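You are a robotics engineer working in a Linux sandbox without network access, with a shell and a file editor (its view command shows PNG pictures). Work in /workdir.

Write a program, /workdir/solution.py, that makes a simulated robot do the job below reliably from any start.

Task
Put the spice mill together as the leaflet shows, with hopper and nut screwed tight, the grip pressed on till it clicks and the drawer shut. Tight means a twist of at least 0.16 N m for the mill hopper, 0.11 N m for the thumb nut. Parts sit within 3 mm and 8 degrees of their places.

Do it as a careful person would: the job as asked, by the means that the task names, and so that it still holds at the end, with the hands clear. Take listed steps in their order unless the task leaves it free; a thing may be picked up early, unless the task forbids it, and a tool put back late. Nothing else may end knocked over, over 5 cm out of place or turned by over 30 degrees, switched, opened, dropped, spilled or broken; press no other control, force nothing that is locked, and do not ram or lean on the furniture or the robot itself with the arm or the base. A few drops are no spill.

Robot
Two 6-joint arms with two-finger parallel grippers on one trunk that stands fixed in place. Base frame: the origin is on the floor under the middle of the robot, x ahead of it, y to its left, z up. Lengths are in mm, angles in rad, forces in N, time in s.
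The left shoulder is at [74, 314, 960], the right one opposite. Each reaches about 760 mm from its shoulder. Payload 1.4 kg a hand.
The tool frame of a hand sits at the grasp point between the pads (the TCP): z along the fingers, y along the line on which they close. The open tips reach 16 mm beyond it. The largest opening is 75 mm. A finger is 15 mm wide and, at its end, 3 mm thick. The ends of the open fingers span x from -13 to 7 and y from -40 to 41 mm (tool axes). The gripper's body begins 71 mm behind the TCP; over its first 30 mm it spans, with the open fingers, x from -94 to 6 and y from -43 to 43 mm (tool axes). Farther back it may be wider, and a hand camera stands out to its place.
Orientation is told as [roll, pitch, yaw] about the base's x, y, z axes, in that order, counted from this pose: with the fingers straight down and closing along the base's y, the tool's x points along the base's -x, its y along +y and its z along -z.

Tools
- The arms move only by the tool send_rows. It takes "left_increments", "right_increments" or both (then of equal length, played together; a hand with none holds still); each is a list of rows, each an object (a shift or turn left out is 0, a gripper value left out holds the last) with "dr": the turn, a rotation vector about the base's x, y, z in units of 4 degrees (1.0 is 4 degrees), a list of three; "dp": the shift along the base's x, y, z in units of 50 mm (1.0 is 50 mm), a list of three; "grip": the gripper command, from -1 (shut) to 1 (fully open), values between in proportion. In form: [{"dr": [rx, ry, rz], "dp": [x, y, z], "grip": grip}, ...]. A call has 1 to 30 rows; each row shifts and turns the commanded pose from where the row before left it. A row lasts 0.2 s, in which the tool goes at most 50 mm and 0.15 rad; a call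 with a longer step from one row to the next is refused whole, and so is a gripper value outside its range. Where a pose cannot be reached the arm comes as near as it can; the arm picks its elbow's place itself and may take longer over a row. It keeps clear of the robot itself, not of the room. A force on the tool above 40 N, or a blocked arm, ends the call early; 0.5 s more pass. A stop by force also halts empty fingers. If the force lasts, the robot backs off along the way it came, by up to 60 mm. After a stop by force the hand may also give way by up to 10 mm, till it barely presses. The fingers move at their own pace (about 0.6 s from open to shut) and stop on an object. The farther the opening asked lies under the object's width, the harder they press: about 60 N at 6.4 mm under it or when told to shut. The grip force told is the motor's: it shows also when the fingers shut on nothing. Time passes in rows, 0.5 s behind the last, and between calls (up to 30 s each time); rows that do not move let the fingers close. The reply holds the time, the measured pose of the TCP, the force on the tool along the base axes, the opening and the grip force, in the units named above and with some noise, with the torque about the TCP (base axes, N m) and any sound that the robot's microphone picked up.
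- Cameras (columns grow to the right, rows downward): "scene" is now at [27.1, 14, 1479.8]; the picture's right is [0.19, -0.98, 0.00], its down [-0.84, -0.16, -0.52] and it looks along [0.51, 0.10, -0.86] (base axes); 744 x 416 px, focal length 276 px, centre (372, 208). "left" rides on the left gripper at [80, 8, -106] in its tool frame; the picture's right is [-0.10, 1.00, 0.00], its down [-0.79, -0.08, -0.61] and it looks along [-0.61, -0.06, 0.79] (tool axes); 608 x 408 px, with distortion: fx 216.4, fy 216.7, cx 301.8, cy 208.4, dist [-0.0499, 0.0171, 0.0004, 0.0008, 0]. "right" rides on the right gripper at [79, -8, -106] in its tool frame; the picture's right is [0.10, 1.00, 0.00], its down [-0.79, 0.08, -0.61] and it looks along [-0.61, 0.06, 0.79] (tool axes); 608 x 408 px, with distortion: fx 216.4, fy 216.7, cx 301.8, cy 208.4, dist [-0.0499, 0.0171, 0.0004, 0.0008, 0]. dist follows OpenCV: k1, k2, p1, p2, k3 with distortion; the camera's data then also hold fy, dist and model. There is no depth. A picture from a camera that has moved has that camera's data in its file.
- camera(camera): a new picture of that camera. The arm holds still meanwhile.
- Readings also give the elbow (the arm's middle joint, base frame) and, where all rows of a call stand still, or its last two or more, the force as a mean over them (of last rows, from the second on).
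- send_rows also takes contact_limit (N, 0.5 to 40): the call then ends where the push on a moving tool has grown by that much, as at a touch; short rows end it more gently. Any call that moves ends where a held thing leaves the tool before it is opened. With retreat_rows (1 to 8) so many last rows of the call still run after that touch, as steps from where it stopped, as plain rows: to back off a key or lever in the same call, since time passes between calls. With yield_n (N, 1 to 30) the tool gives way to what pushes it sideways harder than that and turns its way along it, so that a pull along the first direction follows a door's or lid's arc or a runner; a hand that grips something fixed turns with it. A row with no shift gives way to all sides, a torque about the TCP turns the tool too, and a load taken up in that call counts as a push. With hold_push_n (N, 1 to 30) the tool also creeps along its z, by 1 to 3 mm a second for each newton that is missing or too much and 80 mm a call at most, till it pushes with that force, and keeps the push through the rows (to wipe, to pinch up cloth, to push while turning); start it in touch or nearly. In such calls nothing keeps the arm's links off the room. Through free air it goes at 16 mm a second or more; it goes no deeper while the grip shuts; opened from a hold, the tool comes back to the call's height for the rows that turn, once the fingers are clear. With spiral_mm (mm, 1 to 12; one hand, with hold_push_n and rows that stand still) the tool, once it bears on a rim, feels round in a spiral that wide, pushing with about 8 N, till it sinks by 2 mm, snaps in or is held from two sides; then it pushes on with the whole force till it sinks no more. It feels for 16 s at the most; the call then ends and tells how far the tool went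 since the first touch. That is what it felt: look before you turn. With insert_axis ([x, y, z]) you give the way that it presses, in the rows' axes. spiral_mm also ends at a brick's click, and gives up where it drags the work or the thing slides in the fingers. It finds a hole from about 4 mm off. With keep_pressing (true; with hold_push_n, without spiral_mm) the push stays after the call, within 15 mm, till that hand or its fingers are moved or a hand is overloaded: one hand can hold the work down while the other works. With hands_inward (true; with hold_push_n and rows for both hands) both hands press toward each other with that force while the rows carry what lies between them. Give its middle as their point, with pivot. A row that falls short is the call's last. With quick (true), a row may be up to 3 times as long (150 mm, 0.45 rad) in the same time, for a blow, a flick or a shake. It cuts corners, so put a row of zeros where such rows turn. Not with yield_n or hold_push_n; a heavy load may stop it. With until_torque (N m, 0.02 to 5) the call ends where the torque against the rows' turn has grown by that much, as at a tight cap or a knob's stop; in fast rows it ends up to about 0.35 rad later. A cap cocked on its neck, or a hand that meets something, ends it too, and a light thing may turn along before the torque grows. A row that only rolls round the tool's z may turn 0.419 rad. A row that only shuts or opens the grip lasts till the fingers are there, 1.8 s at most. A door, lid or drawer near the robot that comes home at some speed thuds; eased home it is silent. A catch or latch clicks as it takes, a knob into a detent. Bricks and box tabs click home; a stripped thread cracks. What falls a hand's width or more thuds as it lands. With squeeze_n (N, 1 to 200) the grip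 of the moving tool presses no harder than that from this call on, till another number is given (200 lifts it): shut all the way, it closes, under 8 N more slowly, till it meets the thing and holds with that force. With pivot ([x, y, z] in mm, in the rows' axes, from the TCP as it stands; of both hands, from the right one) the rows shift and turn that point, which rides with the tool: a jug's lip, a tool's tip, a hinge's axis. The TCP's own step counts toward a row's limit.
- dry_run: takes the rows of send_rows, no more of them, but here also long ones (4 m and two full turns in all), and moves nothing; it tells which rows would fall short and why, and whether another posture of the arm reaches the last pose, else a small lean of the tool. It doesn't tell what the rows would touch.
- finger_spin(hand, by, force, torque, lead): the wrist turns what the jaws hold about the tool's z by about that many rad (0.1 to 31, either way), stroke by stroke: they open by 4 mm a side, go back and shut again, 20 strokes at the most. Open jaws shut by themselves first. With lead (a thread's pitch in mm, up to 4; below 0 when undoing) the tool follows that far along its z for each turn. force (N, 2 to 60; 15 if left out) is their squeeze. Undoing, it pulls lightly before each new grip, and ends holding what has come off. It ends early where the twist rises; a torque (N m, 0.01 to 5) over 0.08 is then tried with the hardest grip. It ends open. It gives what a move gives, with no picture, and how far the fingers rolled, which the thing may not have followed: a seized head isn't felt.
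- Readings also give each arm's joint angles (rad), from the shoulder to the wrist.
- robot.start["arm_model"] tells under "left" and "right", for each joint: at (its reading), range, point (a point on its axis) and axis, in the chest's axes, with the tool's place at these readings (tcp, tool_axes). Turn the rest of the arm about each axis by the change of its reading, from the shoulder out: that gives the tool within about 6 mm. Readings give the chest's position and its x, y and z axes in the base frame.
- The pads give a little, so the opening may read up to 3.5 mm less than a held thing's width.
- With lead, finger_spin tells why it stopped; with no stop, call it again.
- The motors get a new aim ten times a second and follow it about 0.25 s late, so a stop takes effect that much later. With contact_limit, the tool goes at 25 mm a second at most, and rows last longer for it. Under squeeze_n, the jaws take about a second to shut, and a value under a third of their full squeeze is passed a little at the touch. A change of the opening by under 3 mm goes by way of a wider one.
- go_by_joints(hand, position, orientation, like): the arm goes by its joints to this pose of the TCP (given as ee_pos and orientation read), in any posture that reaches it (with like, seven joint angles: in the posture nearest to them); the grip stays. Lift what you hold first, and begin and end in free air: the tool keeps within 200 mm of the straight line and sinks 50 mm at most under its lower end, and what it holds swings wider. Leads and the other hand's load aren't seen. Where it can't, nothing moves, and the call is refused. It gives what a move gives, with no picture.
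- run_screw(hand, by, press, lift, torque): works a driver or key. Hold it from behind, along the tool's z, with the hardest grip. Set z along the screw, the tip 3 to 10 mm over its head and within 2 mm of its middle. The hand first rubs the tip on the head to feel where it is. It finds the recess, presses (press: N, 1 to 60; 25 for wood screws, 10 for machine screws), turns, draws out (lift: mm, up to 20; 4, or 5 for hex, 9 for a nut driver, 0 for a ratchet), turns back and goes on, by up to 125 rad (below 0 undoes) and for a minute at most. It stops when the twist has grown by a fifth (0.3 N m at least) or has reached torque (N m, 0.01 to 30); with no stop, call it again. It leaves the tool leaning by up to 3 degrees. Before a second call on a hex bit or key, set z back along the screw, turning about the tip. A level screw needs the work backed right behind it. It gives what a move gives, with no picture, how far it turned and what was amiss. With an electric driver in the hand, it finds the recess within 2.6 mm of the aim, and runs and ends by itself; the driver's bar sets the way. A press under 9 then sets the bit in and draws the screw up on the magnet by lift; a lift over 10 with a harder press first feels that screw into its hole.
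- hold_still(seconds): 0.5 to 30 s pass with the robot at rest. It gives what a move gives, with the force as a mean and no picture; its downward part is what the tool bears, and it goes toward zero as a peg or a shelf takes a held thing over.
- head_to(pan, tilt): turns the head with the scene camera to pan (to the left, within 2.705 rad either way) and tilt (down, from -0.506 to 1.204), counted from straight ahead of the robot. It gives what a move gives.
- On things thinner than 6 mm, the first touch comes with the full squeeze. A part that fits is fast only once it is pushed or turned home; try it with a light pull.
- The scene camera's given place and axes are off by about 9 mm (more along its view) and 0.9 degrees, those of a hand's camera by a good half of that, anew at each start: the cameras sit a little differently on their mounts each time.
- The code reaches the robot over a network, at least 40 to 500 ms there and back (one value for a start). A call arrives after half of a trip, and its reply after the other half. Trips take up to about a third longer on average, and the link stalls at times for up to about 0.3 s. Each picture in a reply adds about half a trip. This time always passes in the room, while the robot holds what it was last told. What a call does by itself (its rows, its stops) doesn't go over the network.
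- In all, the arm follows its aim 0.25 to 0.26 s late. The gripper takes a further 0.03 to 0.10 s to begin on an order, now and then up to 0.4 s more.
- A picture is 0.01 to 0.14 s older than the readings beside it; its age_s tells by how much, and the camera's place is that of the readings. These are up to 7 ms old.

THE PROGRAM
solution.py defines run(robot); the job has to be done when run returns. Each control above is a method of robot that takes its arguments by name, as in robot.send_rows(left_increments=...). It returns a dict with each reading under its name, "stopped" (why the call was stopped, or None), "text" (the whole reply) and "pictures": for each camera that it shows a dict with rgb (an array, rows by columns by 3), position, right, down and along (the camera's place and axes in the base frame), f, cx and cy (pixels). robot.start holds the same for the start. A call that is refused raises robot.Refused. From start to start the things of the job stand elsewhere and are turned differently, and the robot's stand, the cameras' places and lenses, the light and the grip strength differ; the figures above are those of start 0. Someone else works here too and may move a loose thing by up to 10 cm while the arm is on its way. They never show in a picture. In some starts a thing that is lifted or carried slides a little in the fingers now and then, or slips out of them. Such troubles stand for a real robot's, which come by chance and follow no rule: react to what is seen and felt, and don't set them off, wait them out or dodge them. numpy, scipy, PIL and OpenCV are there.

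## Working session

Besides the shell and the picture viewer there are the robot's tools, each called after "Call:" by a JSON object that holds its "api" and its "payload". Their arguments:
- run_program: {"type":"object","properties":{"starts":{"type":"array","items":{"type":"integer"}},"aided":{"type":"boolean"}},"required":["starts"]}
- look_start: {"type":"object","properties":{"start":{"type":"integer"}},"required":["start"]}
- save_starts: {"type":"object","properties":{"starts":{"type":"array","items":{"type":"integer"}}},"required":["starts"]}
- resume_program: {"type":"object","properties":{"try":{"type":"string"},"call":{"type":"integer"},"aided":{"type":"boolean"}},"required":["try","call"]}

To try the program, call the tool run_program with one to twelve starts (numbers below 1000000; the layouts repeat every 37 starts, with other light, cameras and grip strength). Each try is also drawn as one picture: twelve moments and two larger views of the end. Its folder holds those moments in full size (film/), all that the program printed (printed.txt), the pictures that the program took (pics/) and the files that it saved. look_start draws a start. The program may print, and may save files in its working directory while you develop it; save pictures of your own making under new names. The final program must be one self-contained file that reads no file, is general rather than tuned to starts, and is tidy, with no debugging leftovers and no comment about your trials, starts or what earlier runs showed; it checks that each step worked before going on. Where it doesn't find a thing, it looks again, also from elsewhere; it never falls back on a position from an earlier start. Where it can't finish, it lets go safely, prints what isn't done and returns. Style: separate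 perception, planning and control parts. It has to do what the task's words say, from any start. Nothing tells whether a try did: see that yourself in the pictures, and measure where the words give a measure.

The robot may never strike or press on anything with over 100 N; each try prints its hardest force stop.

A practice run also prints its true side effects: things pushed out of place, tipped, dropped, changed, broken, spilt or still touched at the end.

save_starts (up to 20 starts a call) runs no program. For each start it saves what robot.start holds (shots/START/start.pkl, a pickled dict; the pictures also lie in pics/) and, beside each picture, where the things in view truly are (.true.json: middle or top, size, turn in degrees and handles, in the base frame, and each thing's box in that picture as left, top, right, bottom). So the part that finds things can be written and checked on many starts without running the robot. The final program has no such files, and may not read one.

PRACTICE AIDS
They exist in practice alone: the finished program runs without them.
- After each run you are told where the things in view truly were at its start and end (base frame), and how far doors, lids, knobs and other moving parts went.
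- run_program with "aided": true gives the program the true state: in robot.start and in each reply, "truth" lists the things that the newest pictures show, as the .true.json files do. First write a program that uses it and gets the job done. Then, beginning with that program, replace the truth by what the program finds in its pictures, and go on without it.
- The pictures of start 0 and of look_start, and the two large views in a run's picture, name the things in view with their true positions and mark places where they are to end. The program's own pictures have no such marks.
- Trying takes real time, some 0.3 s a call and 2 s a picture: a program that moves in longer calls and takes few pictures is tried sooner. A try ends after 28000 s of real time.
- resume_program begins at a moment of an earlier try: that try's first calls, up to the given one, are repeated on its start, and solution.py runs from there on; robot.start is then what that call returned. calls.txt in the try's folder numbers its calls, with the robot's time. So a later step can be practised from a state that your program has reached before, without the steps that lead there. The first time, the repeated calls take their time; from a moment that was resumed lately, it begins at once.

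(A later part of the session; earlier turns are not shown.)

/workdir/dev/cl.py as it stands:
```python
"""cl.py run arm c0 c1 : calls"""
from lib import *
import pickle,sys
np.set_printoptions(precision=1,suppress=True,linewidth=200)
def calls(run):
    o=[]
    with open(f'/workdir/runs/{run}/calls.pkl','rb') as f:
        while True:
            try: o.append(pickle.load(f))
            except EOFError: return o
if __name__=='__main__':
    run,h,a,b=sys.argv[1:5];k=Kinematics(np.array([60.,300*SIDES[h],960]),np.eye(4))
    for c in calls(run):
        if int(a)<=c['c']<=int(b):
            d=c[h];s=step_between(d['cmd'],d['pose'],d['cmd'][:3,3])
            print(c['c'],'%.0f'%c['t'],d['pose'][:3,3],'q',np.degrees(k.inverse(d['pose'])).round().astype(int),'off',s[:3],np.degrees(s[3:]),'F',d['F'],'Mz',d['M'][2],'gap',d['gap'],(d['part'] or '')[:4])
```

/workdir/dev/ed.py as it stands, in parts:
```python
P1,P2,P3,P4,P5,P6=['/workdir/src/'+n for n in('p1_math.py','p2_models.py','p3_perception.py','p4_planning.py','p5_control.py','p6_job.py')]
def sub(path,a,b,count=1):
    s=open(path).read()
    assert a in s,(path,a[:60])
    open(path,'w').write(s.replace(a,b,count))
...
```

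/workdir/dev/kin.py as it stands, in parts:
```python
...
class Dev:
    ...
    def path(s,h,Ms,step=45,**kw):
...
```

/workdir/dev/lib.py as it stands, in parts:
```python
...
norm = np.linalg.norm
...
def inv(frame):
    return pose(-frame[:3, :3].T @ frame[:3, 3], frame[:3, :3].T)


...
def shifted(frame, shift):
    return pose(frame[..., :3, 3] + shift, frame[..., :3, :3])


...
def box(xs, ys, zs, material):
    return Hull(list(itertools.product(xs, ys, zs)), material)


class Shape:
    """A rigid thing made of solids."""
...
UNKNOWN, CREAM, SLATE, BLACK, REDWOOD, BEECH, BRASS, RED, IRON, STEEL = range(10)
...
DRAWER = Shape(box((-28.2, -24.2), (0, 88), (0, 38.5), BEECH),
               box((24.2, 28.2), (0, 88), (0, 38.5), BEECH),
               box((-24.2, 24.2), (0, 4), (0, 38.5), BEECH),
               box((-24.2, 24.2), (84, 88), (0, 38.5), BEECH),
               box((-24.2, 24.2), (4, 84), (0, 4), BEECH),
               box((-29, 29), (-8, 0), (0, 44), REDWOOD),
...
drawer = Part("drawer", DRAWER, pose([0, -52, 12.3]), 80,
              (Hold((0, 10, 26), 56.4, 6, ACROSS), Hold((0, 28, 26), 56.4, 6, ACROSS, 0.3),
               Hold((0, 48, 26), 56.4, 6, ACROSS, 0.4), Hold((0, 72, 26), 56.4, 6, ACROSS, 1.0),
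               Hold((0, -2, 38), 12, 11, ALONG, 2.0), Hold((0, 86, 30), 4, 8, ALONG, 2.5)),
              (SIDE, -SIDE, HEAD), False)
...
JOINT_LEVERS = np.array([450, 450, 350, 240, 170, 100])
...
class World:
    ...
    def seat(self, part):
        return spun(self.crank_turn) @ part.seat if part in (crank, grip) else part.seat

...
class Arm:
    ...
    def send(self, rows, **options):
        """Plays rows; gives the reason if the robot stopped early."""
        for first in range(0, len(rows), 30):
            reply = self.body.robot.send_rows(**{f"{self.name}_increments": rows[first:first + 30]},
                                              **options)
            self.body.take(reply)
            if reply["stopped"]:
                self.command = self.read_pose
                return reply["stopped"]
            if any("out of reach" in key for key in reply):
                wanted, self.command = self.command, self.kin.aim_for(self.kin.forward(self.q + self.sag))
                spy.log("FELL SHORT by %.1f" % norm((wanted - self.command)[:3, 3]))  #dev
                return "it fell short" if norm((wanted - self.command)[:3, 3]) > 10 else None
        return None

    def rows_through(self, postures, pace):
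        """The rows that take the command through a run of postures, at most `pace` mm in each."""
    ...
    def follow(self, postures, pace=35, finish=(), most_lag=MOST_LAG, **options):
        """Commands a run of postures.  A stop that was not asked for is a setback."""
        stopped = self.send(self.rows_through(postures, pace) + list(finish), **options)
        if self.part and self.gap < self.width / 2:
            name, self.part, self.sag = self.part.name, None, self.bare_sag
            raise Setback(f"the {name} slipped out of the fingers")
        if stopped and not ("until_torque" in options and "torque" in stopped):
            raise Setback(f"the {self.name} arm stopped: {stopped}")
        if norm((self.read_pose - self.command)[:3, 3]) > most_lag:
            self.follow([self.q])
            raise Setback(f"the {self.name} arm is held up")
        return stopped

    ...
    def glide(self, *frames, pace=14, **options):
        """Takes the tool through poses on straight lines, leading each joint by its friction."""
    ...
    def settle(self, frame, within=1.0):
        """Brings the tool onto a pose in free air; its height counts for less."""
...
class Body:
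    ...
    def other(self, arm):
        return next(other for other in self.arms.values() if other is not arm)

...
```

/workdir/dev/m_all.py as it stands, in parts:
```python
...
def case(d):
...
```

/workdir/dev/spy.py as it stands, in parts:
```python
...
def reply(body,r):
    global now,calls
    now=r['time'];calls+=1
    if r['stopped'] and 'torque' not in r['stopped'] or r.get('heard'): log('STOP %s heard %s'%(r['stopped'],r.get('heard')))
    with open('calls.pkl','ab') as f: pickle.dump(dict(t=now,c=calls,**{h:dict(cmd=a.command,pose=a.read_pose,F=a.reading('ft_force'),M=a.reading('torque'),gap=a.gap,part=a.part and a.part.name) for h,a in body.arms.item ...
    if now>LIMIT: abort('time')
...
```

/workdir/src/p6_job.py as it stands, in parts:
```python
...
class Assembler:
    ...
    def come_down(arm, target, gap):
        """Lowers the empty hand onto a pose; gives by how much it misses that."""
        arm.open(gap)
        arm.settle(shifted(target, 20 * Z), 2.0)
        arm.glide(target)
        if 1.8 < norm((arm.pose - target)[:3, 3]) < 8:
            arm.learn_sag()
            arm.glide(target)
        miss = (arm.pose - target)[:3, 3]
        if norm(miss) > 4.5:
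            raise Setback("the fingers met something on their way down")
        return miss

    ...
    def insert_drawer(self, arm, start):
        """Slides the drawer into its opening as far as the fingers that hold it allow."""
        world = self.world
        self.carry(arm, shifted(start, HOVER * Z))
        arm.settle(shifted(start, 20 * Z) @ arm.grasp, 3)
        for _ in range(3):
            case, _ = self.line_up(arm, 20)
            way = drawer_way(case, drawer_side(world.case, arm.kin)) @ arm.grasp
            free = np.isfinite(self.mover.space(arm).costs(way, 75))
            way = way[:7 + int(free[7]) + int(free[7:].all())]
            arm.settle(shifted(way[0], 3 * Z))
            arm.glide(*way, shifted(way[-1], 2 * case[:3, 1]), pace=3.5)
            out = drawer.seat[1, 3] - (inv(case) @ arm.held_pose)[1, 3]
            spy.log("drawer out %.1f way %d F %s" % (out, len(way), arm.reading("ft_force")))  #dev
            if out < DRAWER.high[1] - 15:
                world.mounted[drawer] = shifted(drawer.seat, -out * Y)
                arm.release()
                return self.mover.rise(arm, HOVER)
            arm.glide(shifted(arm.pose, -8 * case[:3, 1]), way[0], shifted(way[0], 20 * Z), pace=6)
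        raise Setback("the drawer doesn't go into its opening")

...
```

```bash
cd /workdir/dev && python3 cl.py 033_start148 right 446 468; python3 cl.py 033_start148 left 446 468; cd ..; grep -v '^[3]' runs/033_start155/log.txt | grep -B14 -A14 "force on the tool passed" | cut -c3-200 | head -50; cd dev; python3 cl.py 033_start155 right 322 342
```

```text
447 931 [446.5  26.1 965.5] q [31 34 70 48 38 46] off [-10.4   0.1  -2.3] [0.4 2.  0.6] F [0.6, 0.5, -0.1] Mz -0.02 gap 26.6 grip
448 932 [446.6  27.  969.9] q [31 34 68 49 38 47] off [-11.1   1.   -1.4] [0.2 2.  0.7] F [2.2, -0.1, 1.3] Mz 0.01 gap 26.6 grip
449 933 [447.6  24.7 965.8] q [31 34 70 48 38 47] off [-10.2  -0.8  -2.5] [0.1 2.  0.5] F [3.8, 1.9, 0.8] Mz -0.03 gap 26.6 grip
450 935 [449.4  26.2 950.8] q [31 34 73 44 38 47] off [-7.7 -1.3  1.3] [0.8 1.3 0.5] F [-3.8, -2.2, -1.1] Mz -0.05 gap 26.6 grip
451 936 [449.2  27.2 945.9] q [31 34 74 43 39 47] off [-8.  -0.3 10.4] [1.3 1.3 0.7] F [1.3, -1.0, 4.0] Mz 0.01 gap 26.6 grip
452 937 [449.9  26.5 946.7] q [31 34 74 43 39 47] off [-8.5 -2.3  0.4] [0.3 1.6 0.3] F [-3.9, -1.3, -0.1] Mz 0.0 gap 26.6 grip
454 940 [459.8  23.5 947.8] q [29 42 61 56 43 58] off [-9.6 -0.7  1.6] [0.2 1.3 0.4] F [-2.9, -0.8, -1.2] Mz -0.01 gap 26.6 grip
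456 942 [465.2  22.4 947.7] q [29 47 52 64 45 65] off [-8.6 -0.4  1.5] [0.2 1.3 0.6] F [-4.2, -1.6, -1.9] Mz -0.04 gap 26.6 grip
458 944 [470.9  21.9 948.2] q [28 53 40 74 46 71] off [-7.7  0.3  2.8] [0.1 0.9 0.6] F [-5.2, -2.4, -0.7] Mz -0.04 gap 26.6 grip
459 946 [463.3  21.2 944.2] q [28 54 39 77 46 72] off [-7.2 -2.9 -0.9] [0.1 1.6 0.4] F [-0.1, 0.7, 0.6] Mz 0.0 gap 42.6 
461 947 [455.5  20.1 958.2] q [29 56 31 84 46 73] off [-5.9 -3.3  1.2] [ 0.3  1.4 -0. ] F [-4.0, -1.8, -1.6] Mz -0.04 gap 42.6 
462 953 [ 211.9 -488.5 1005.3] q [-45   2  97  84   3  46] off [-7.4  0.  -0.7] [ 1.9 -0.6 -0.2] F [2.4, -1.9, 1.1] Mz 0.0 gap 42.6 
463 954 [ 210.9 -489.  1005.3] q [-46   2  97  84   2  45] off [-8.4 -0.5 -0.7] [ 1.7 -0.3 -0.6] F [-0.1, -0.5, 0.4] Mz 0.0 gap 74.9 
464 960 [341.1  -2.1 910.9] q [46 26 88 49  1  1] off [-8.2 -1.   2.1] [ 1.7  1.1 -0.1] F [2.0, 2.3, 0.9] Mz 0.04 gap 74.9 
465 961 [373.2  79.4 885.8] q [50 37 78 39  2 -1] off [-7.7 -3.3  1.2] [1.  0.8 0.1] F [-1.4, -2.3, -0.3] Mz 0.01 gap 74.9 
467 964 [369.1  79.9 942.6] q [50 35 68 51  2 -1] off [-7.  -2.6 -6.1] [1.  1.3 0. ] F [-1.6, -1.0, -1.1] Mz 0.0 gap 74.9 
468 969 [ 214.8 -490.  1004.3] q [-45   2  97  83   2  45] off [-4.5 -1.5 -1.7] [ 1.2 -0.7 -0.8] F [1.4, -0.9, 0.0] Mz -0.03 gap 74.9 
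447 931 [ 220.9  498.9 1006.2] q [ 44   6  93  84   0 -43] off [ 1.1  2.7 -1.7] [ 0.2 -0.1 -0.1] F [0.4, -0.1, -0.2] Mz 0.03 gap 37.6 
448 932 [ 220.9  499.  1006.2] q [ 44   6  93  84   0 -43] off [ 1.1  2.8 -1.7] [ 0.2 -0.1 -0.1] F [0.5, -0.7, 0.5] Mz -0.02 gap 37.6 
449 933 [ 220.9  498.9 1006.2] q [ 44   6  93  84   0 -43] off [ 1.1  2.7 -1.7] [ 0.2 -0.1 -0.1] F [0.0, 0.3, -0.2] Mz 0.02 gap 37.6 
450 935 [ 220.9  498.9 1006.2] q [ 44   6  93  84   0 -43] off [ 1.1  2.7 -1.7] [ 0.2 -0.1 -0.1] F [0.6, 0.0, -0.2] Mz -0.01 gap 37.6 
451 936 [ 220.9  498.9 1006.2] q [ 44   6  93  84   0 -43] off [ 1.1  2.7 -1.7] [ 0.2 -0.1 -0.1] F [-0.3, 0.0, 0.4] Mz 0.01 gap 37.6 
452 937 [ 220.9  498.9 1006.2] q [ 44   6  93  84   0 -43] off [ 1.1  2.7 -1.7] [ 0.2 -0.1 -0.1] F [-0.7, 0.4, -0.5] Mz 0.0 gap 37.6 
454 940 [ 220.9  498.9 1006.2] q [ 44   6  93  84   0 -43] off [ 1.1  2.7 -1.7] [ 0.2 -0.1 -0.1] F [0.6, 0.0, 1.0] Mz 0.03 gap 37.6 
456 942 [ 220.8  498.9 1006.2] q [ 44   6  93  84   0 -43] off [ 1.   2.7 -1.7] [ 0.2 -0.1 -0.1] F [-0.8, -0.4, 0.4] Mz 0.04 gap 37.6 
458 944 [ 220.9  498.8 1006.2] q [ 44   6  93  84   0 -43] off [ 1.1  2.6 -1.7] [ 0.2 -0.1 -0.1] F [-0.4, 0.1, -0.6] Mz 0.01 gap 37.6 
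459 946 [ 220.8  498.8 1006.2] q [ 44   5  93  84   0 -43] off [ 1.   2.6 -1.7] [ 0.2 -0.1 -0.1] F [0.8, 0.1, 0.1] Mz -0.01 gap 37.6 
461 947 [ 220.8  498.8 1006.2] q [ 44   5  93  84   0 -43] off [ 1.   2.6 -1.7] [ 0.2 -0.1 -0.1] F [0.0, 0.2, 0.9] Mz 0.01 gap 37.6 
462 953 [ 220.8  498.8 1006.2] q [ 44   5  93  84   0 -43] off [ 1.   2.6 -1.7] [ 0.2 -0.1 -0.1] F [0.1, 1.5, 1.0] Mz 0.01 gap 37.6 
463 954 [ 220.8  498.8 1006.2] q [ 44   5  93  84   0 -43] off [ 1.   2.6 -1.7] [ 0.2 -0.1 -0.1] F [0.8, -0.1, -0.4] Mz 0.04 gap 37.6 
464 960 [ 220.7  498.8 1006.2] q [ 44   5  93  84   0 -43] off [ 0.9  2.6 -1.7] [ 0.2 -0.1 -0.1] F [0.5, -0.2, -0.3] Mz 0.01 gap 37.6 
465 961 [ 220.7  498.8 1006.3] q [ 44   5  93  84   0 -43] off [ 0.9  2.6 -1.6] [ 0.2 -0.1 -0.1] F [0.0, 0.0, -0.2] Mz 0.0 gap 37.6 
467 964 [ 220.7  498.8 1006.3] q [ 44   5  93  84   0 -43] off [ 0.9  2.6 -1.6] [ 0.2 -0.1 -0.1] F [-0.8, -1.1, 0.1] Mz -0.01 gap 37.6 
468 969 [ 220.7  498.7 1006.3] q [ 44   5  93  84   0 -43] off [ 0.9  2.5 -1.6] [ 0.2 -0.1 -0.1] F [-0.1, -0.3, 0.0] Mz 0.0 gap 37.6 
 652s c311 #53   square -0.21: 2.9
 654s c312 #53   square 0.00: 0.3
 658s c316 #54 mill 0.75 [ 0.3 -1.8  2.7] [ 0.16  0.   -0.25]
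 658s c316 #54 VERIFY crank 0.55 off [-0.3  0.2  0.8] tilt 5.8 |true foot 148.0 (seat 156.3) tilt 6
 658s c316 #54 crank seen 0.56 (0.71) turn -1.0 pin [ 69.6  -1.1 149.2] |true -1
 666s c319 #55 board in scene 0.89 [ 0.9 -0.2  0. ] -0.0
 666s c319 #55 mill in scene 0.76 [ 1.4 -0.4  0.2] -0.1
 666s c319 #55 MOVE thumb nut right ASIDE hold (0, 0, 10) pitch 1>30 gap 41 cost 6.0 to [ 343. -208.  752.]
 673s c322 #56 close thumb nut 0.62 (0.57) at [ 340. -301.  754.] tilt 41 |true err [-5.6 -1.6  3.9] tilt 0
 673s c322 #56 RIVAL thumb nut 0.74 (0.72) at [ 340. -302.  750.] tilt 0 |true err [-5.5 -2.7 -0.1] tilt 0
 679s c324 #57 board in scene 0.89 [ 0.9 -0.2  0. ] -0.0
 679s c324 #57 mill in scene 0.76 [ 1.6 -0.4  0.2] -0.0
 679s c324 #57 MOVE thumb nut right ASIDE hold (0, 0, 10) pitch 30>30 gap 41 cost 5.7 to [ 343. -208.  752.]
 684s c326 #58 close thumb nut 0.82 (0.83) at [ 342. -299.  751.] tilt 0 |true err [-4.   0.6  1. ] tilt 0
 689s c329 #58 STOP stopped in row 2 (right hand): the force on the tool passed its limit at 40 N (the readings are from after the stop); the commanded pose is now the measured one heard None
 689s c329 #58 SETBACK the right arm stopped: stopped in row 2 (right hand): the force on the tool passed its limit at 40 N (the readings are from after the stop); the commanded pose is now the meas
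 695s c333 #59 board in scene 0.89 [ 0.9 -0.2  0. ] -0.0
 695s c333 #59 mill in scene 0.76 [ 0.2 -0.5  2.1] -0.1
 695s c333 #59 MOVE thumb nut right ASIDE hold (0, 0, 10) pitch 30>30 gap 41 cost 5.7 to [ 343. -208.  752.]
 702s c336 #60 close thumb nut 0.83 (0.84) at [ 342. -299.  751.] tilt 0 |true err [-3.7  0.7  1.2] tilt 0
 707s c340 #60 SETBACK the fingers met something on their way down
 714s c344 #61 board in scene 0.89 [ 0.9 -0.2  0. ] -0.0
 714s c344 #61 mill in scene 0.76 [ 1.5 -0.4  0.2] -0.1
 714s c344 #61 MOVE thumb nut right ASIDE hold (0, 0, 10) pitch 30>30 gap 41 cost 9.1 to [ 388. -248.  752.]
 721s c347 #62 close thumb nut 0.83 (0.85) at [ 341. -299.  751.] tilt 0 |true err [-4.8  0.3  1.1] tilt 0
 728s c352 #62 picked gap 22.6 miss [0.2 0.7 3.7]
 733s c355 #63 held 0.88 [-0.1 -0.2  0.7] [-0.   0.8 -0. ]; wide 0.88 [ 0.3 -0.1  0.5] [-0.2  1.3 -0.1] |true err [-0.5  0.2  1.7] tilt 1 own tilt 1.6
 743s c361 #64 board in scene 0.89 [ 0.9 -0.2  0. ] -0.0
 743s c361 #64 mill in scene 0.76 [ 1.5 -0.4  0.2] -0.1
 743s c361 #64 MOVE thumb nut left mount hold (0, 0, 10) pitch 45>45 gap 41 cost 3.6 to [484.  32. 922.]
323 679 [ 214.7 -499.6 1004.5] q [-45   2  97  81   0  45] off [ 1.2  0.4 -2. ] [ 0.   0.3 -0.1] F [0.0, 0.7, -0.3] Mz -0.03 gap 49.9 
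325 684 [ 333.4 -310.2  801.9] q [-12  14 134  32  30  90] off [-0.2 -2.3  1. ] [-0.2 -0.2 -0.2] F [-1.3, 1.8, 0.2] Mz -0.01 gap 49.9 
327 686 [ 333.3 -309.1  801.9] q [-12  14 134  31  30  90] off [-0.3 -1.2  1. ] [ 0.  -0.3 -0.2] F [-0.2, 0.6, 0.4] Mz -0.02 gap 40.8 
328 688 [ 335.2 -304.8  777.2] q [-10  19 135  25  30  88] off [ 1.3 -0.9  1.6] [ 0.1 -0.4 -0.1] F [-0.2, -0.7, 0.5] Mz 0.04 gap 40.8 
329 689 [ 335.2 -304.   763.7] q [-10  21 136  22  30  88] off [ 1.  -0.5  7.9] [-0.  -0.3 -0.2] F [-0.2, 0.0, 0.2] Mz -0.03 gap 40.8 
330 690 [ 340.8 -305.2  764.8] q [-10  21 136  20  30  88] off [ 5.6 -1.2  1.1] [-0.2 -1.4  0.1] F [0.3, -0.5, 0.5] Mz 0.03 gap 56.9 
331 692 [ 340.2 -303.9  825.6] q [-10  10 131  35  30  88] off [-1.7  0.3 -1.6] [-0.   0.2 -0.2] F [0.9, -0.5, -2.0] Mz -0.02 gap 56.9 
332 695 [ 213.4 -496.2 1003.9] q [-45   1  98  81   0  45] off [-0.1  3.8 -2.6] [ 0.3 -0.   0.4] F [-2.7, 1.7, -1.6] Mz 0.05 gap 56.9 
334 698 [ 214.  -496.4 1005.3] q [-45   1  98  80   0  45] off [ 0.5  3.6 -1.2] [-0.  -0.4  0.4] F [0.9, 0.0, 0.8] Mz 0.0 gap 49.9 
335 702 [ 333.6 -305.4  802.2] q [-11  13 134  30  30  86] off [-1.2 -0.8  0.1] [-0.1  0.1 -0.4] F [1.2, -0.9, 0.5] Mz -0.01 gap 49.9 
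337 704 [ 333.6 -305.6  802.2] q [-11  13 134  30  30  86] off [-1.2 -1.   0.1] [-0.2 -0.1 -0.2] F [0.4, -1.0, -0.5] Mz -0.01 gap 40.8 
338 705 [ 335.4 -303.5  776.4] q [-10  18 136  23  30  86] off [-0.8  0.6  0.3] [ 0.1 -0.2  0.1] F [-0.1, 0.0, 1.4] Mz 0.03 gap 40.8 
339 706 [ 335.2 -305.3  763.7] q [-11  21 136  20  31  86] off [-0.7  1.5  7.4] [ 0.8 -0.2  0.1] F [-2.3, -0.5, 7.7] Mz 0.08 gap 41.1 
340 707 [ 335.  -304.2  762.9] q [-11  22 136  21  30  85] off [-1.2  1.2  9.7] [ 1.1  0.5 -0.6] F [-3.4, -1.2, 10.4] Mz 0.04 gap 41.1 
341 709 [ 339.9 -305.4  764.8] q [-11  21 136  20  30  85] off [ 3.7 -0.  11.6] [ 0.9 -0.6 -0.9] F [0.3, -0.1, 0.2] Mz -0.05 gap 56.9 
342 711 [ 342.3 -305.7  822.6] q [-10  11 131  34  30  85] off [-1.1  1.  -2. ] [0.2 0.1 0. ] F [0.4, -0.1, -1.0] Mz 0.01 gap 56.9 
```

```bash
cd /workdir; grep -v '^[3]' runs/033_start152/log.txt | grep -B10 -A10 "held up" | cut -c3-200 | head -50; cd dev; python3 cl.py 033_start152 left 66 80; ls ../runs/033_start148 | head -20; cat spy.py | head -120
```

```text
 146s c47 #17 close drawer 0.83 (0.76) at [ 353. -149.  776.] tilt 0 |true err [-3.7 -0.4  1.7] tilt 0 dyaw 0.5
 152s c50 #17 picked gap 56.8 miss [ 0.4  1.1 -0.3]
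 158s c53 #18 held 0.62 [ 1.5 -0.7 -0.3] [-0.3 -1.   0.6]; wide 0.61 [ 1.6 -0.5 -0.4] [-0.2 -1.1  0.8] |true err [-1.9 -0.6  1.8] tilt 1 dyaw -0.2 own tilt 0.8
 170s c59 #19 board in scene 0.89 [0.3 0.  0. ] -0.0
 170s c59 #19 mill in scene 0.82 [ 1.3  0.  -2. ] -0.2
 170s c59 #19 MOVE drawer left mount hold (0, 10, 26) pitch 30>30 gap 74 cost 0.2 to [324.  43. 763.]
 180s c62 #20 close drawer 0.82 (0.75) at [ 335. -171.  779.] tilt 1 |true err [-1.4 -3.2  5.4] tilt 0 dyaw -0.7
 186s c65 #20 picked gap 56.4 miss [-0.3 -0.2  0.9]
 194s c70 #21 held 0.70 [2.1 0.7 1.6] [ 0.1 -0.6 -0.5]; wide 0.70 [2.8 0.7 1.4] [-0.2 -0.8 -0.6] |true err [-1.3 -0.2  3.4] tilt 1 dyaw -0.0 own tilt 0.7
 194s c70 #21 mill 0.77 [ 1.3 -0.3  2.4] [-0.04  0.07 -0.13]
 207s c74 #21 SETBACK the left arm is held up
 214s c78 #22 held 0.72 [0.3 0.9 0.8] [-0.2 -1.7  0.9]; wide 0.72 [0.5 0.9 0.8] [-0.2 -1.7  0.9] |true err [ 0.1 -1.9  3. ] tilt 0 dyaw 0.6 own tilt 0.9
 228s c85 #23 board in scene 0.89 [0.4 0.  0. ] -0.0
 228s c85 #23 mill in scene 0.82 [ 1.4 -0.  -2. ] -0.1
 228s c85 #23 MOVE drawer left mount hold (0, 10, 26) pitch 30>30 gap 74 cost 0.2 to [324.  43. 763.]
 239s c89 #24 close drawer 0.78 (0.73) at [336.  -9. 777.] tilt 0 |true err [-2.3 -2.5  2.9] tilt 0 dyaw -0.7
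 244s c92 #24 picked gap 56.0 miss [ 0.1 -1.2  0. ]
 252s c97 #25 held 0.69 [0.5 0.6 0.6] [-0.4 -0.2  0.2]; wide 0.70 [0.6 0.6 0.5] [-0.5 -0.2  0.2] |true err [-2.5 -1.2  2.7] tilt 0 dyaw -0.6 own tilt 0.2
 252s c97 #25 mill 0.76 [-0.1 -2.2  2.1] [-0.04  0.08 -0.24]
 264s c100 #25 drawer out 37.3 way 9 F [-1.6, 1.3, -0.5]
 273s c106 #26 mill 0.72 [-0.  -1.6  2.2] [-0.06  0.09 -0.05]
66 188 [ 329.9 -145.7  827.2] q [-55  48  74  34 -18 -29] off [-0.9  2.7 -7.8] [ 0.9  0.8 -0.3] F [-0.3, 0.5, -1.1] Mz -0.04 gap 56.4 draw
67 191 [285.6 -33.8 828.6] q [-55  27 107  25  -2   3] off [-3.6  1.  -3.3] [ 0.6  0.7 -0.6] F [1.8, -3.2, -1.7] Mz 0.01 gap 56.4 draw
68 193 [326.7  42.6 833.1] q [-47  17 121  18  16  35] off [-2.9  0.6 -2.5] [ 0.4  0.7 -0.7] F [1.6, -0.9, -0.8] Mz -0.05 gap 56.4 draw
69 194 [328.8  42.4 810.1] q [-47  20 124  11  16  36] off [-2.8 -0.2 -0.3] [-0.1  0.4 -0.4] F [0.4, 0.3, -0.1] Mz 0.02 gap 56.4 draw
71 197 [328.1  41.8 795.4] q [-47  23 124   9  16  36] off [-2.4  0.9  0.7] [ 0.2  0.2 -0.2] F [-0.1, 0.8, -0.3] Mz -0.03 gap 56.4 draw
72 204 [344.4  36.2 792.7] q [-44  32 108  26  13  40] off [-53.2   6.5  -1.7] [ 2.4  9.8 -4.1] F [-12.2, 2.3, 7.7] Mz -0.21 gap 56.4 draw
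73 206 [344.7  36.5 792.4] q [-44  32 108  27  12  40] off [-52.9   6.8  -2. ] [ 2.4 10.3 -4.3] F [-11.8, 2.2, 7.7] Mz -0.21 gap 56.4 draw
74 207 [341.7  35.8 793.3] q [-44  32 108  27  12  39] off [-3.  -0.7  0.9] [-0.1  0.5 -0.4] F [-1.0, 1.0, 0.3] Mz -0.01 gap 56.4 draw
75 209 [331.   40.6 825.1] q [-44  28 105  36  10  39] off [-13.3   7.7 -17.9] [ 1.5  3.5 -0.3] F [-0.3, -0.2, -4.9] Mz -0.01 gap 56.4 draw
76 211 [304.6   9.9 844. ] q [-46  24 108  32  -3  19] off [-0.7  2.2 -3.9] [0.6 0.4 0.6] F [2.4, -2.3, -0.4] Mz 0.02 gap 56.4 draw
77 214 [322.9  18.4 810.9] q [-43  23 119  13 -16 -26] off [-2.1  2.7 -3.4] [0.9 0.7 0.4] F [0.2, -0.7, -0.1] Mz 0.05 gap 56.4 draw
79 216 [326.1  15.3 791.5] q [-43  27 119  10 -15 -27] off [-1.8  2.7 -0.5] [0.2 0.6 0.2] F [-1.4, 1.9, 0.7] Mz 0.03 gap 56.4 draw
80 218 [326.1  13.7 782.6] q [-43  28 120   7 -15 -27] off [-0.7  0.6  5.1] [-0.2  0.1  0.1] F [0.3, -0.3, 5.5] Mz -0.06 gap 56.4 draw
calls.pkl
calls.txt
film
film.png
log.txt
pics
printed.txt
solution.py
view_000.pkl
view_001.pkl
view_002.pkl
view_003.pkl
view_004.pkl
view_005.pkl
view_006.pkl
view_007.pkl
view_008.pkl
view_009.pkl
view_010.pkl
view_011.pkl
"""development logging only"""
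import numpy as np,pickle,time,cv2
G=None;job=None;truth={};n=0;now=0;calls=0;last=None;LOG=[]
np.set_printoptions(precision=2,suppress=True,linewidth=200)
NM={'drawer':'spice drawer','ring burr':'ring burr','spindle':'burr spindle','hopper':'mill hopper','cover':'hopper cover','collar':'thrust collar','crank':'mill crank','thumb nut':'thumb nut','grip':'crank grip'}
def log(t,level=1):
    s='%4.0fs c%d #%d %s'%(now,calls,n-1,t)
    open('log.txt','a').write('%d %s\n'%(level,s))
def note(r):
    for t in r.get('truth') or []: truth[t['name']]=dict(t,pic=n)
def reply(body,r):
    global now,calls
    now=r['time'];calls+=1
    if r['stopped'] and 'torque' not in r['stopped'] or r.get('heard'): log('STOP %s heard %s'%(r['stopped'],r.get('heard')))
    with open('calls.pkl','ab') as f: pickle.dump(dict(t=now,c=calls,**{h:dict(cmd=a.command,pose=a.read_pose,F=a.reading('ft_force'),M=a.reading('torque'),gap=a.gap,part=a.part and a.part.name) for h,a in body.arms.items()}),f)
    if now>LIMIT: abort('time')
LIMIT=1400;SETBACKS=5;aborted=False;setbacks=0
def abort(why):
    global aborted
    if not aborted: aborted=True;log('ABORT '+why);raise G['Impasse']('development limit: '+why)
def setback(s):
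    global setbacks
    setbacks+=1;log('SETBACK %s'%s)
    if setbacks>=SETBACKS: abort('setbacks')
def picture(body,cam,r):
    global n,last,calls
    note(r);n+=1;calls+=1;last=r['pictures'][cam]
def view(body,cam,v):
    W=job.world
    d=dict(pic=last,cam=cam,frame=v.frame,balls=v.balls,white=v.white,gap=body.arms[cam].gap if cam!='scene' else None,truth=dict(truth),
      board=W.board,case=W.case,table=None,turn=W.crank_turn,loose={p.name:(f.frame,f.floor,f.play) for p,f in W.loose.items()},mounted={p.name:f for p,f in W.mounted.items()},
      arms={h:dict(pose=a.pose,mount=a.kin.mount,errors=a.kin.errors,given=a.kin.given_mount,base=a.kin.given_base,part=a.part and a.part.name,grasp=a.grasp,gap=a.gap) for h,a in body.arms.items()})
    pickle.dump(d,open('view_%03d.pkl'%(n-1),'wb'))
def tw(W):
    T=truth.get('spice mill case')
    if T is None: return None
    return W.case@G['inv'](G['pose'](np.r_[T['centre'][:2],752],G['about'](2,np.radians(T['yaw'])))@G['pose']([0,5,0]))
def versus(W,p,F):
    t=truth.get(NM[p.name]);M=tw(W)
    if t is None or M is None: return ''
    e=G['apply'](F,p.shape.middle)-G['apply'](M,t['centre'])
    y='' if p.is_round else ' dyaw %.1f'%G['wrap'](np.degrees(G['heading'](F[:3,0])-G['heading'](M[:3,0]))-t['yaw'],360)
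    return ' |true%s err %s tilt %s%s'%('' if t['pic']==n-1 else '(old)',e.round(1),t['tilt'],y)
def tilt(F): return np.degrees(np.arccos(np.clip(F[2,2],-1,1)))
def calibrated(body,W,mis):
    T=truth.get('spice mill case');log('calibrated max misfit %.1f mean %.1f case %s'%(mis.max(),mis.mean(),W.case[:3,3].round(1))+(' err %s'%(G['apply'](W.case,G['CASE'].middle)-T['centre']).round(1) if T else ''))
def found(W,p,f,tag):
    if f.frame is None: log('%s %s NONE'%(tag,p.name));return
    log('%s %s %.2f (%.2f) at %s tilt %.0f'%(tag,p.name,f.score,f.support,G['apply'](f.frame,p.shape.middle).round(),tilt(f.frame))+versus(W,p,f.frame))
def move(m):
    T=m.start@m.grasp.frame
    log('MOVE %s %s %s hold %s pitch %.0f>%.0f gap %.0f cost %.1f to %s'%(m.part.name,m.arm,'mount' if m.mounts else 'ASIDE',m.grasp.hold.point,np.degrees(np.arctan2(-T[2,0],-T[2,2])),np.degrees(m.grasp.pitch),m.grasp.gap,m.cost,m.end[:3,3].round()))
def picked(W,a,miss): log('picked gap %.1f miss %s'%(a.gap,miss.round(1)))
def rel(a,A,B,p):
    c=a.pose[:3,1];h=G['unit'](np.cross(c,[0,0,1]));X=np.array([h,c,np.cross(h,c)]);s=G['step_between'](A,B,G['apply'](A,p.shape.middle))
    return '%s %s'%((X@s[:3]).round(1),np.degrees(X@s[3:]).round(1))
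def held(W,a,E,f,s):
    p=a.part;log('held %.2f %s; wide %.2f %s'%(f.score,rel(a,E,f.frame,p),s.score,rel(a,E,s.frame,p))+versus(W,p,f.frame)+' own tilt %.1f'%tilt(f.frame))
def mill(W,a,f):
    s=G['step_between'](W.case,f.frame,G['apply'](W.case,[0,0,130]));log('mill %.2f %s %s'%(f.support,s[:3].round(1),np.degrees(s[3:]).round(2)))
def verified(W,p,f,off,t):
    T=truth.get(NM[p.name]);s=''
    if T: s=' |true foot %.1f (seat %.1f) tilt %s'%(T['foot_top_z'][0]-752,p.seat[2,3],T['tilt'])
    log('VERIFY %s %.2f off %s tilt %.1f'%(p.name,f.score,off.round(1),np.degrees(t))+s)
def crank(W,case,f):
    F=G['inv'](case)@f.frame;T=truth.get('mill crank');C=truth.get('spice mill case')
    log('crank seen %.2f (%.2f) turn %.1f pin %s'%(f.score,f.support,np.degrees(G['heading'](F[:3,0])),G['apply'](F,[70,0,0]).round(1))+(' |true %.0f'%G['wrap'](T['yaw']-C['yaw'],360) if T and C else ''))
def end(j): import resource;log('END cpu %.0f rss %.0f'%(time.process_time(),resource.getrusage(resource.RUSAGE_SELF).ru_maxrss/1e3))
```

```bash
cd /workdir && cat src/p2_models.py; cat dev/ed.py
```

```text
# ======================================================================================
# Models of the things and of the robot
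# ======================================================================================

TABLE_TOP, BOARD_TOP = 740.0, 752.0
UNKNOWN, CREAM, SLATE, BLACK, REDWOOD, BEECH, BRASS, RED, IRON, STEEL = range(10)

BOARD = Shape(box((-170, 170), (-320, 320), (-0.1, 0), CREAM))
FURNITURE = Shape(box((-170, 170), (-320, 320), (-40, 0), CREAM),
                  box((-900, 900), (-1500, 1500), (-300, -12), SLATE))
# Lowest and highest x and y of the part of the table that things can lie on, from the board.
TABLE = np.array([[-210.0, -475.0], [240.0, 560.0]])
BLOCK = Shape(box((-22.2, 22.2), (-22.2, 22.2), (0, 14), BEECH))
BLOCK_ON_BOARD, BLOCK_FLOOR = pose([90, 160, 0]), 6.0
LEAFLET = Shape(Hull([[x + 0.25 * z, y, z] for x in (200, 400) for y in (-250, 250)
                      for z in (-12, 280)], UNKNOWN))

# The case stands on its origin, under the mill's axis; the drawer goes in along its y.
CASE = Shape(box((-69.6, 69.6), (-74.6, 64.6), (0.8, 12.1), BLACK),
             box((-52, -29.4), (-52, 52), (12.1, 66.5), REDWOOD),
             box((29.4, 52), (-52, 52), (12.1, 66.5), REDWOOD),
             box((-29.4, 29.4), (-52, 52), (52, 66.5), REDWOOD),
             box((-29.4, 29.4), (39, 52), (12.1, 52), REDWOOD),
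             box((-58, 58), (-58, 58), (66.5, 76.2), REDWOOD),
             Lathe([(3.4, 76.2), (24.75, 76.2), (24.75, 88), (21.75, 88), (21.75, 76.5),
                    (3.4, 76.5)], BLACK))
DRAWER = Shape(box((-28.2, -24.2), (0, 88), (0, 38.5), BEECH),
               box((24.2, 28.2), (0, 88), (0, 38.5), BEECH),
               box((-24.2, 24.2), (0, 4), (0, 38.5), BEECH),
               box((-24.2, 24.2), (84, 88), (0, 38.5), BEECH),
               box((-24.2, 24.2), (4, 84), (0, 4), BEECH),
               box((-29, 29), (-8, 0), (0, 44), REDWOOD),
               Lathe([(0, 0), (4, 0), (4, 8), (9, 11), (9, 17), (6, 21), (0, 21)], BRASS,
                     pose([0, -8, 22.6], about(0, np.pi / 2))))
RING = Shape(Lathe([(14.2, 0), (21, 0), (21, 24), (17.4, 24)], IRON))
SPINDLE = Shape(Lathe([(0, 0), (3, 0), (3, 8), (14, 8), (14, 11.8), (7.1, 27.7), (5.08, 27.7),
                       (5.08, 88.3), (3.7, 88.3), (3.7, 102), (2.9, 102), (2.9, 113), (0, 113)],
                      STEEL))
HOPPER = Shape(Lathe([(25, 0), (29, 0), (29, 50), (26, 50), (26, 31), (18, 25), (18, 11.5),
                      (25, 11.5)], BRASS))
COVER = Shape(Lathe([(5.5, 0), (25, 0), (25, 4), (29, 4), (29, 7.7), (10.65, 10.2), (10.65, 21),
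                     (5.5, 21)], BLACK))
COLLAR = Shape(Lathe([(5.45, 0), (14.7, 0), (14.7, 10.8), (5.45, 10.8)], RED))
CRANK_REACH, CRANK_DROOP = 70.0, 0.09
CRANK = Shape(Lathe([(4, 0), (11, 0), (11, 14), (4, 14)], BLACK),
              box((9, 62), (-5.6, 5.6), (0.8, 9.3), BLACK),
              Lathe([(0, 0.3), (10, 0.3), (10, 10.2), (0, 10.2)], BLACK, pose(CRANK_REACH * X)),
              Lathe([(0, 10.2), (3.9, 10.2), (3.9, 27.5), (0, 27.5)], STEEL, pose(CRANK_REACH * X)))
NUT = Shape(Lathe([(3.5, 0), (12, 0), (12, 13.3), (9.2, 18.5), (0, 21.3), (0, 10), (3.5, 10)], BRASS))
GRIP = Shape(Lathe([(4, 0), (8.9, 0), (8.9, 20), (14, 24), (14, 34), (8.3, 39), (0, 39), (0, 18),
                    (4, 18)], BEECH))


@dataclass(eq=False)
class Hold:
    """A way to pinch a part: the point between the pads, and how far beyond the TCP it lies."""
    point: tuple
    width: float
    depth: float
    spins: tuple = (0.0,)
    cost: float = 0.0


@dataclass(eq=False)
class Thread:
    """A right-hand thread, the twist (N m) that it is tightened to, and in what steps (rad)."""
    length: float
    lead: float
    twist: float
    step: float

    @property
    def angle(self):
        return 2 * np.pi * self.length / self.lead


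@dataclass(eq=False)
class Part:
    """A loose part.  `seat` is its place in the case's frame, and from `entry` above that on it
    is guided; let go of within `leeway` of it, it drops into place.  `rolls` are the turns about
    its x in which it can also lie.  `clear` is the score from which a find of it is believed."""
    name: str
    shape: Shape
    seat: np.ndarray
    entry: float
    holds: tuple
    rolls: tuple
    is_round: bool = True
    thread: Thread = None
    leeway: float = 2.8
    clear: float = 0.55


ALONG, ACROSS = (0.0, np.pi), (np.pi / 2, -np.pi / 2)
SIDE, HEAD = np.pi / 2, np.pi
drawer = Part("drawer", DRAWER, pose([0, -52, 12.3]), 80,
              (Hold((0, 10, 26), 56.4, 6, ACROSS), Hold((0, 28, 26), 56.4, 6, ACROSS, 0.3),
               Hold((0, 48, 26), 56.4, 6, ACROSS, 0.4), Hold((0, 72, 26), 56.4, 6, ACROSS, 1.0),
               Hold((0, -2, 38), 12, 11, ALONG, 2.0), Hold((0, 86, 30), 4, 8, ALONG, 2.5)),
              (SIDE, -SIDE, HEAD), False)
ring = Part("ring burr", RING, pose(76.3 * Z), 12,
            (Hold((0, 0, 20), 42, 11), Hold((0, 0, 12), 42, 10, cost=0.8)), (SIDE, HEAD), leeway=6.5)
spindle = Part("spindle", SPINDLE, pose(68.3 * Z), 32,
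               (Hold((0, 0, 70), 10.2, 4), Hold((0, 0, 50), 10.2, 10, cost=0.8)), (1.68,),
               leeway=4.5, clear=0.48)
hopper = Part("hopper", HOPPER, pose(77 * Z), 104, (Hold((0, 0, 38), 58, 4),), (SIDE, HEAD),
              thread=Thread(5, 2.5, 0.36, 0.028))
cover = Part("cover", COVER, pose(122.5 * Z), 59,
             (Hold((0, 0, 18), 21.3, 11), Hold((0, 0, 6.5), 58, 11, cost=2.0)), (2.5,))
collar = Part("collar", COLLAR, pose(143.3 * Z), 38, (Hold((0, 0, 8), 29.4, 11),), (SIDE,), leeway=7)
crank = Part("crank", CRANK, pose(156.3 * Z), 25,
             (Hold((24, 0, 8), 11.2, 11, ALONG), Hold((42, 0, 8), 11.2, 11, ALONG, 0.4),
              Hold((0, 0, 9), 20.4, 11, tuple(np.radians([-157.5, -22.5, 22.5, 157.5])), 0.6),
              Hold((CRANK_REACH, 0, 20), 7.8, 11, ACROSS, 1.8)),
             (-2.2, 2.2, -SIDE, SIDE), False, leeway=4, clear=0.51)
nut = Part("thumb nut", NUT, pose(170 * Z), 12, (Hold((0, 0, 10), 23.2, 11),), (SIDE, HEAD),
           thread=Thread(6.35, 1.0, 0.23, 0.07))
grip = Part("grip", GRIP, pose([CRANK_REACH, 0, 164]), 20, (Hold((0, 0, 29), 28, 7),), (1.36, HEAD))
KNOB = tuple(Hold((0, -24, 22.6), 18, 11, tuple(np.add(ACROSS, skew)), 2 * abs(skew))
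             for skew in (0, -0.3, 0.3))
PARTS = (drawer, ring, spindle, hopper, cover, collar, crank, nut, grip)

# A finger's outline at five heights: z, x of its front, x of its back, inner face, thickness.
FINGER = [(16, 5.7, -4.3, 0, 3), (6, 5.7, -13.5, -0.2, 4.55), (-16, 7.9, -32.3, 0.8, 7.4),
          (-44, 6.3, -58.2, 2.7, 21.1), (-60, 6, -94, 2.7, 24)]
# Balls (x, y, z, radius) that cover one finger, from its inner face, and the rest of the hand.
FINGER_BALLS = np.array([
    (-2.5, 1.5, 14, 2), (4, 1.5, 14, 2), (-11, 2, 6, 2.5), (-4, 2, 6, 2.5), (3.5, 2, 6, 2.5),
    (-20, 3, -5, 3), (-8, 3, -5, 3), (4, 3, -5, 3), (-29, 4, -16, 4), (-12, 4, -16, 4),
    (4, 4, -16, 4), (-41, 6, -30, 5), (-20, 7, -30, 6), (0, 8, -30, 7), (-54, 7, -44, 6),
    (-28, 10, -44, 9), (-4, 12, -44, 11), (-86, 6, -60, 10), (-60, 10, -60, 12),
    (-32, 12, -60, 14), (-8, 14, -60, 14)])
HAND_BALLS = np.array(
    [(x, y, -92, 23) for x in (-72, -44, -16) for y in (-22, 22)]
    + [(-44, 0, -125, 42), (-44, 0, -166, 42), (25, 0, -125, 18), (55, 0, -128, 18)]
    + [(x, y, z, 16) for x, z in ((79, -121), (94, -109)) for y in (-15, 15)])


@functools.cache
def fingers(gap, levels=4, spare=0):
    """Both fingers in the tool frame, optionally grown by a spare margin."""
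    solids = []
    for side in (-1, 1):
        outlines = [[(x, side * (gap / 2 + y), z + spare)
                     for x, y in ((front + spare, inner - spare), (back - spare, inner - spare),
                                  (front + spare, thick + spare), (back - spare, 3 + spare))]
                    for z, front, back, inner, thick in FINGER[:levels]]
        solids += [Hull(a + b, BLACK) for a, b in zip(outlines, outlines[1:])]
    return Shape(*solids)


@functools.cache
def hand_shape(gap):
    """All that the hand may hide from its own camera."""
    return Shape(*fingers(gap, 5, 0.7).solids, box((-96, 8), (-55, 55), (-170, -58), BLACK))


def hand_balls(gap):
    finger = FINGER_BALLS + [0, gap / 2, 0, 0]
    return np.vstack([finger, finger * [1, -1, 1, 1], HAND_BALLS])


DOWN = np.diag([-1.0, 1, -1])
SHOULDER, UPPER_ARM, FOREARM, WRIST_LINK = 20.0, 264.0, np.array([245.0, 0, 60]), 74.0
WRIST_TO_TCP = np.array([44, 0, 166.27])
JOINT_LOW = np.array([-2.5, -1.536, 0.5, -1.536, -1.536, -2.059])
JOINT_HIGH = np.array([2.5, 2.059, 3.054, 1.536, 1.536, 2.059])
JOINT_LEVERS = np.array([450, 450, 350, 240, 170, 100])


def tool(position, yaw=0.0, pitch=0.0, roll=0.0):
    """Tool poses; with pitch the fingers lean from straight down toward the heading yaw."""
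    return pose(position, about(2, yaw) @ about(1, -np.asarray(pitch)) @ about(0, roll) @ DOWN)


class Kinematics:
    """One arm as it is read, and the errors by which it truly lies elsewhere."""

    # Spread of the errors: six joint offsets, the shoulder's sag, and a shift of the whole arm.
    SPREAD = np.array([0.012, 0.012, 0.015, 0.04, 0.035, 0.045, 0.007, 8, 8, 8])

    def __init__(self, given_base, given_mount):
        self.given_base, self.given_mount = given_base, given_mount
        self.mount, self.errors = given_mount, np.zeros(len(self.SPREAD))

    @property
    def base(self):
        return self.given_base + self.errors[7:]

    def chain(self, q):
        """Tool poses and the places of elbow and wrist motor, for stacks of joint angles."""
        pan, shoulder, elbow, bend, tilt, roll = np.moveaxis(q, -1, 0)
        plane = about(2, pan)
        at_elbow = self.base + plane @ X * SHOULDER + plane @ about(1, shoulder) @ Z * UPPER_ARM
        at_motor = at_elbow + plane @ about(1, shoulder + elbow - np.pi / 2) @ FOREARM
        link = plane @ about(1, shoulder + elbow + bend - np.pi)
        rotation = link @ about(0, tilt) @ about(2, roll) @ DOWN
        position = at_motor - link @ Z * WRIST_LINK + rotation @ WRIST_TO_TCP
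        return pose(position, rotation), at_elbow, at_motor

    def forward(self, q):
        return self.chain(q)[0]

    def inverse(self, frames):
        """Joint angles for stacks of tool poses; NaN where the arm is too short."""
        rotation = frames[..., :3, :3]
        wrist = frames[..., :3, 3] - rotation @ WRIST_TO_TCP - self.base
        pan = np.arctan2(wrist[..., 1], wrist[..., 0])
        rest = about(2, -pan) @ rotation @ DOWN
        lean = np.arctan2(rest[..., 0, 2], rest[..., 2, 2])
        tilt = -np.arcsin(np.clip(rest[..., 1, 2], -1, 1))
        roll = np.arctan2(rest[..., 1, 0], rest[..., 1, 1])
        out = np.hypot(wrist[..., 0], wrist[..., 1]) + WRIST_LINK * np.sin(lean) - SHOULDER
        up = wrist[..., 2] + WRIST_LINK * np.cos(lean)
        fore = norm(FOREARM)
        with np.errstate(invalid="ignore"):
            fold = np.arccos((out ** 2 + up ** 2 - UPPER_ARM ** 2 - fore ** 2) / (2 * UPPER_ARM * fore))
        shoulder = np.arctan2(out, up) - np.arctan2(fore * np.sin(fold), UPPER_ARM + fore * np.cos(fold))
        elbow = fold + np.arctan2(FOREARM[2], FOREARM[0])
        return np.stack([pan, shoulder, elbow, lean + np.pi - shoulder - elbow, tilt, roll], -1)

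    def deviation(self, q):
        return self.errors[:6] + self.errors[6] * np.sin(q[..., 1:2]) * np.eye(6)[1]

    def true_pose(self, read):
        q = self.inverse(shifted(read, self.errors[7:]))
        return self.forward(q + self.deviation(q))

    def aim_for(self, true):
        """The pose to command so that the tool truly comes to this one."""
        q = self.inverse(true)
        return shifted(self.forward(q - self.deviation(q)), -self.errors[7:])

    def slack(self, q):
        """How far true joint angles are from the nearest limit; negative beyond it."""
        read = q - self.deviation(q)
        slack = np.minimum(np.minimum(read - JOINT_LOW, JOINT_HIGH - read).min(-1), q[..., 2] - 0.45)
        return np.nan_to_num(slack, nan=-1.0)

    def balls(self, q, gap):
        """Centres and radii of the balls that cover hand and forearm."""
        frames, elbow, motor = self.chain(q)
        hand = hand_balls(gap)
        arm = np.stack([elbow + share * (motor - elbow) for share in (0, 0.3, 0.55, 0.8, 1)], -2)
        return np.concatenate([apply(frames, hand[:, :3]), arm], -2), np.r_[hand[:, 3], [48] * 5]
P1,P2,P3,P4,P5,P6=['/workdir/src/'+n for n in('p1_math.py','p2_models.py','p3_perception.py','p4_planning.py','p5_control.py','p6_job.py')]
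def sub(path,a,b,count=1):
    s=open(path).read()
    assert a in s,(path,a[:60])
    open(path,'w').write(s.replace(a,b,count))
def cut(path,start,end,new):
    s=open(path).read();i=s.index(start);j=s.index(end,i) if end else len(s)
    open(path,'w').write(s[:i]+new+s[j:])
```

```bash
cd /workdir && cp -r src /tmp/src_bak5 && python3 - <<'E'
import sys; sys.path.insert(0,'dev')
from ed import *
sub(P2,'''FURNITURE = Shape(box((-170, 170), (-320, 320), (-40, 0), CREAM),''','''# The board, with some room to spare around its edge, and the table.
FURNITURE = Shape(box((-177, 177), (-327, 327), (-40, 0), CREAM),''')
sub(P5,'''        """Plays rows; gives the reason if the robot stopped early."""''','''        """Plays rows; gives the reason if the robot stopped early, which resets both arms' commands."""''')
sub(P5,'''            if reply["stopped"]:
                self.command = self.read_pose
                return''','''            if reply["stopped"]:
                for arm in self.body.arms.values():
                    arm.command = arm.read_pose
                return''')
sub(P5,'''        stopped = self.send(self.rows_through(postures, pace) + list(finish), **options)
''','''        stopped = self.send(self.rows_through(postures, pace) + list(finish), **options)
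        if stopped and f"({self.body.other(self).name} hand): the held thing left" in stopped:
            reached = norm((np.array(postures) - self.q) * JOINT_LEVERS, axis=1).argmin()
            return self.follow(postures[reached:], pace, finish, most_lag, **options)
''')
sub(P6,'''        arm.settle(shifted(target, 20 * Z), 2.0)
        arm.glide(target)
''','''        arm.settle(shifted(target, 20 * Z), 2.0)
        arm.glide(target, pace=7)
''')
sub(P6,'''            arm.glide(*way, shifted(way[-1], 2 * case[:3, 1]), pace=3.5)
            out = drawer.seat[1, 3] - (inv(case) @ arm.held_pose)[1, 3]
''','''            for stretch in (way[:7], way[6:]):
                arm.glide(*stretch[:-1], shifted(stretch[-1], 2 * case[:3, 1]), pace=3.5)
                out = drawer.seat[1, 3] - (inv(case) @ arm.held_pose)[1, 3]
                if out > DRAWER.high[1] - 15 or len(way) == 7:
                    break
''')
E
grep -n "helper" src/p6_job.py; grep -rn "hardest" runs/033_start155/* -l 2>/dev/null | head
```

```text
757:        helper = self.steady_crank(arm) if part is nut else None
767:        if helper:
769:            helper.open(36)
770:            helper.glide(helper.pose @ pose(-HOVER * Z))
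782:        world, helper = self.world, self.body.other(arm)
783:        spaces = {arm.name: self.mover.space(arm), helper.name: self.mover.space(helper)}
788:        helper.open(44)
789:        self.mover.travel(helper, frame @ pose(-HOVER * Z))
790:        view = self.body.look(helper.name)
794:        helper.open(36)
795:        helper.settle(frame @ pose(-22 * Z), 2.5)
796:        helper.settle(frame, 1.8)
797:        helper.open(23)
798:        return helper
```

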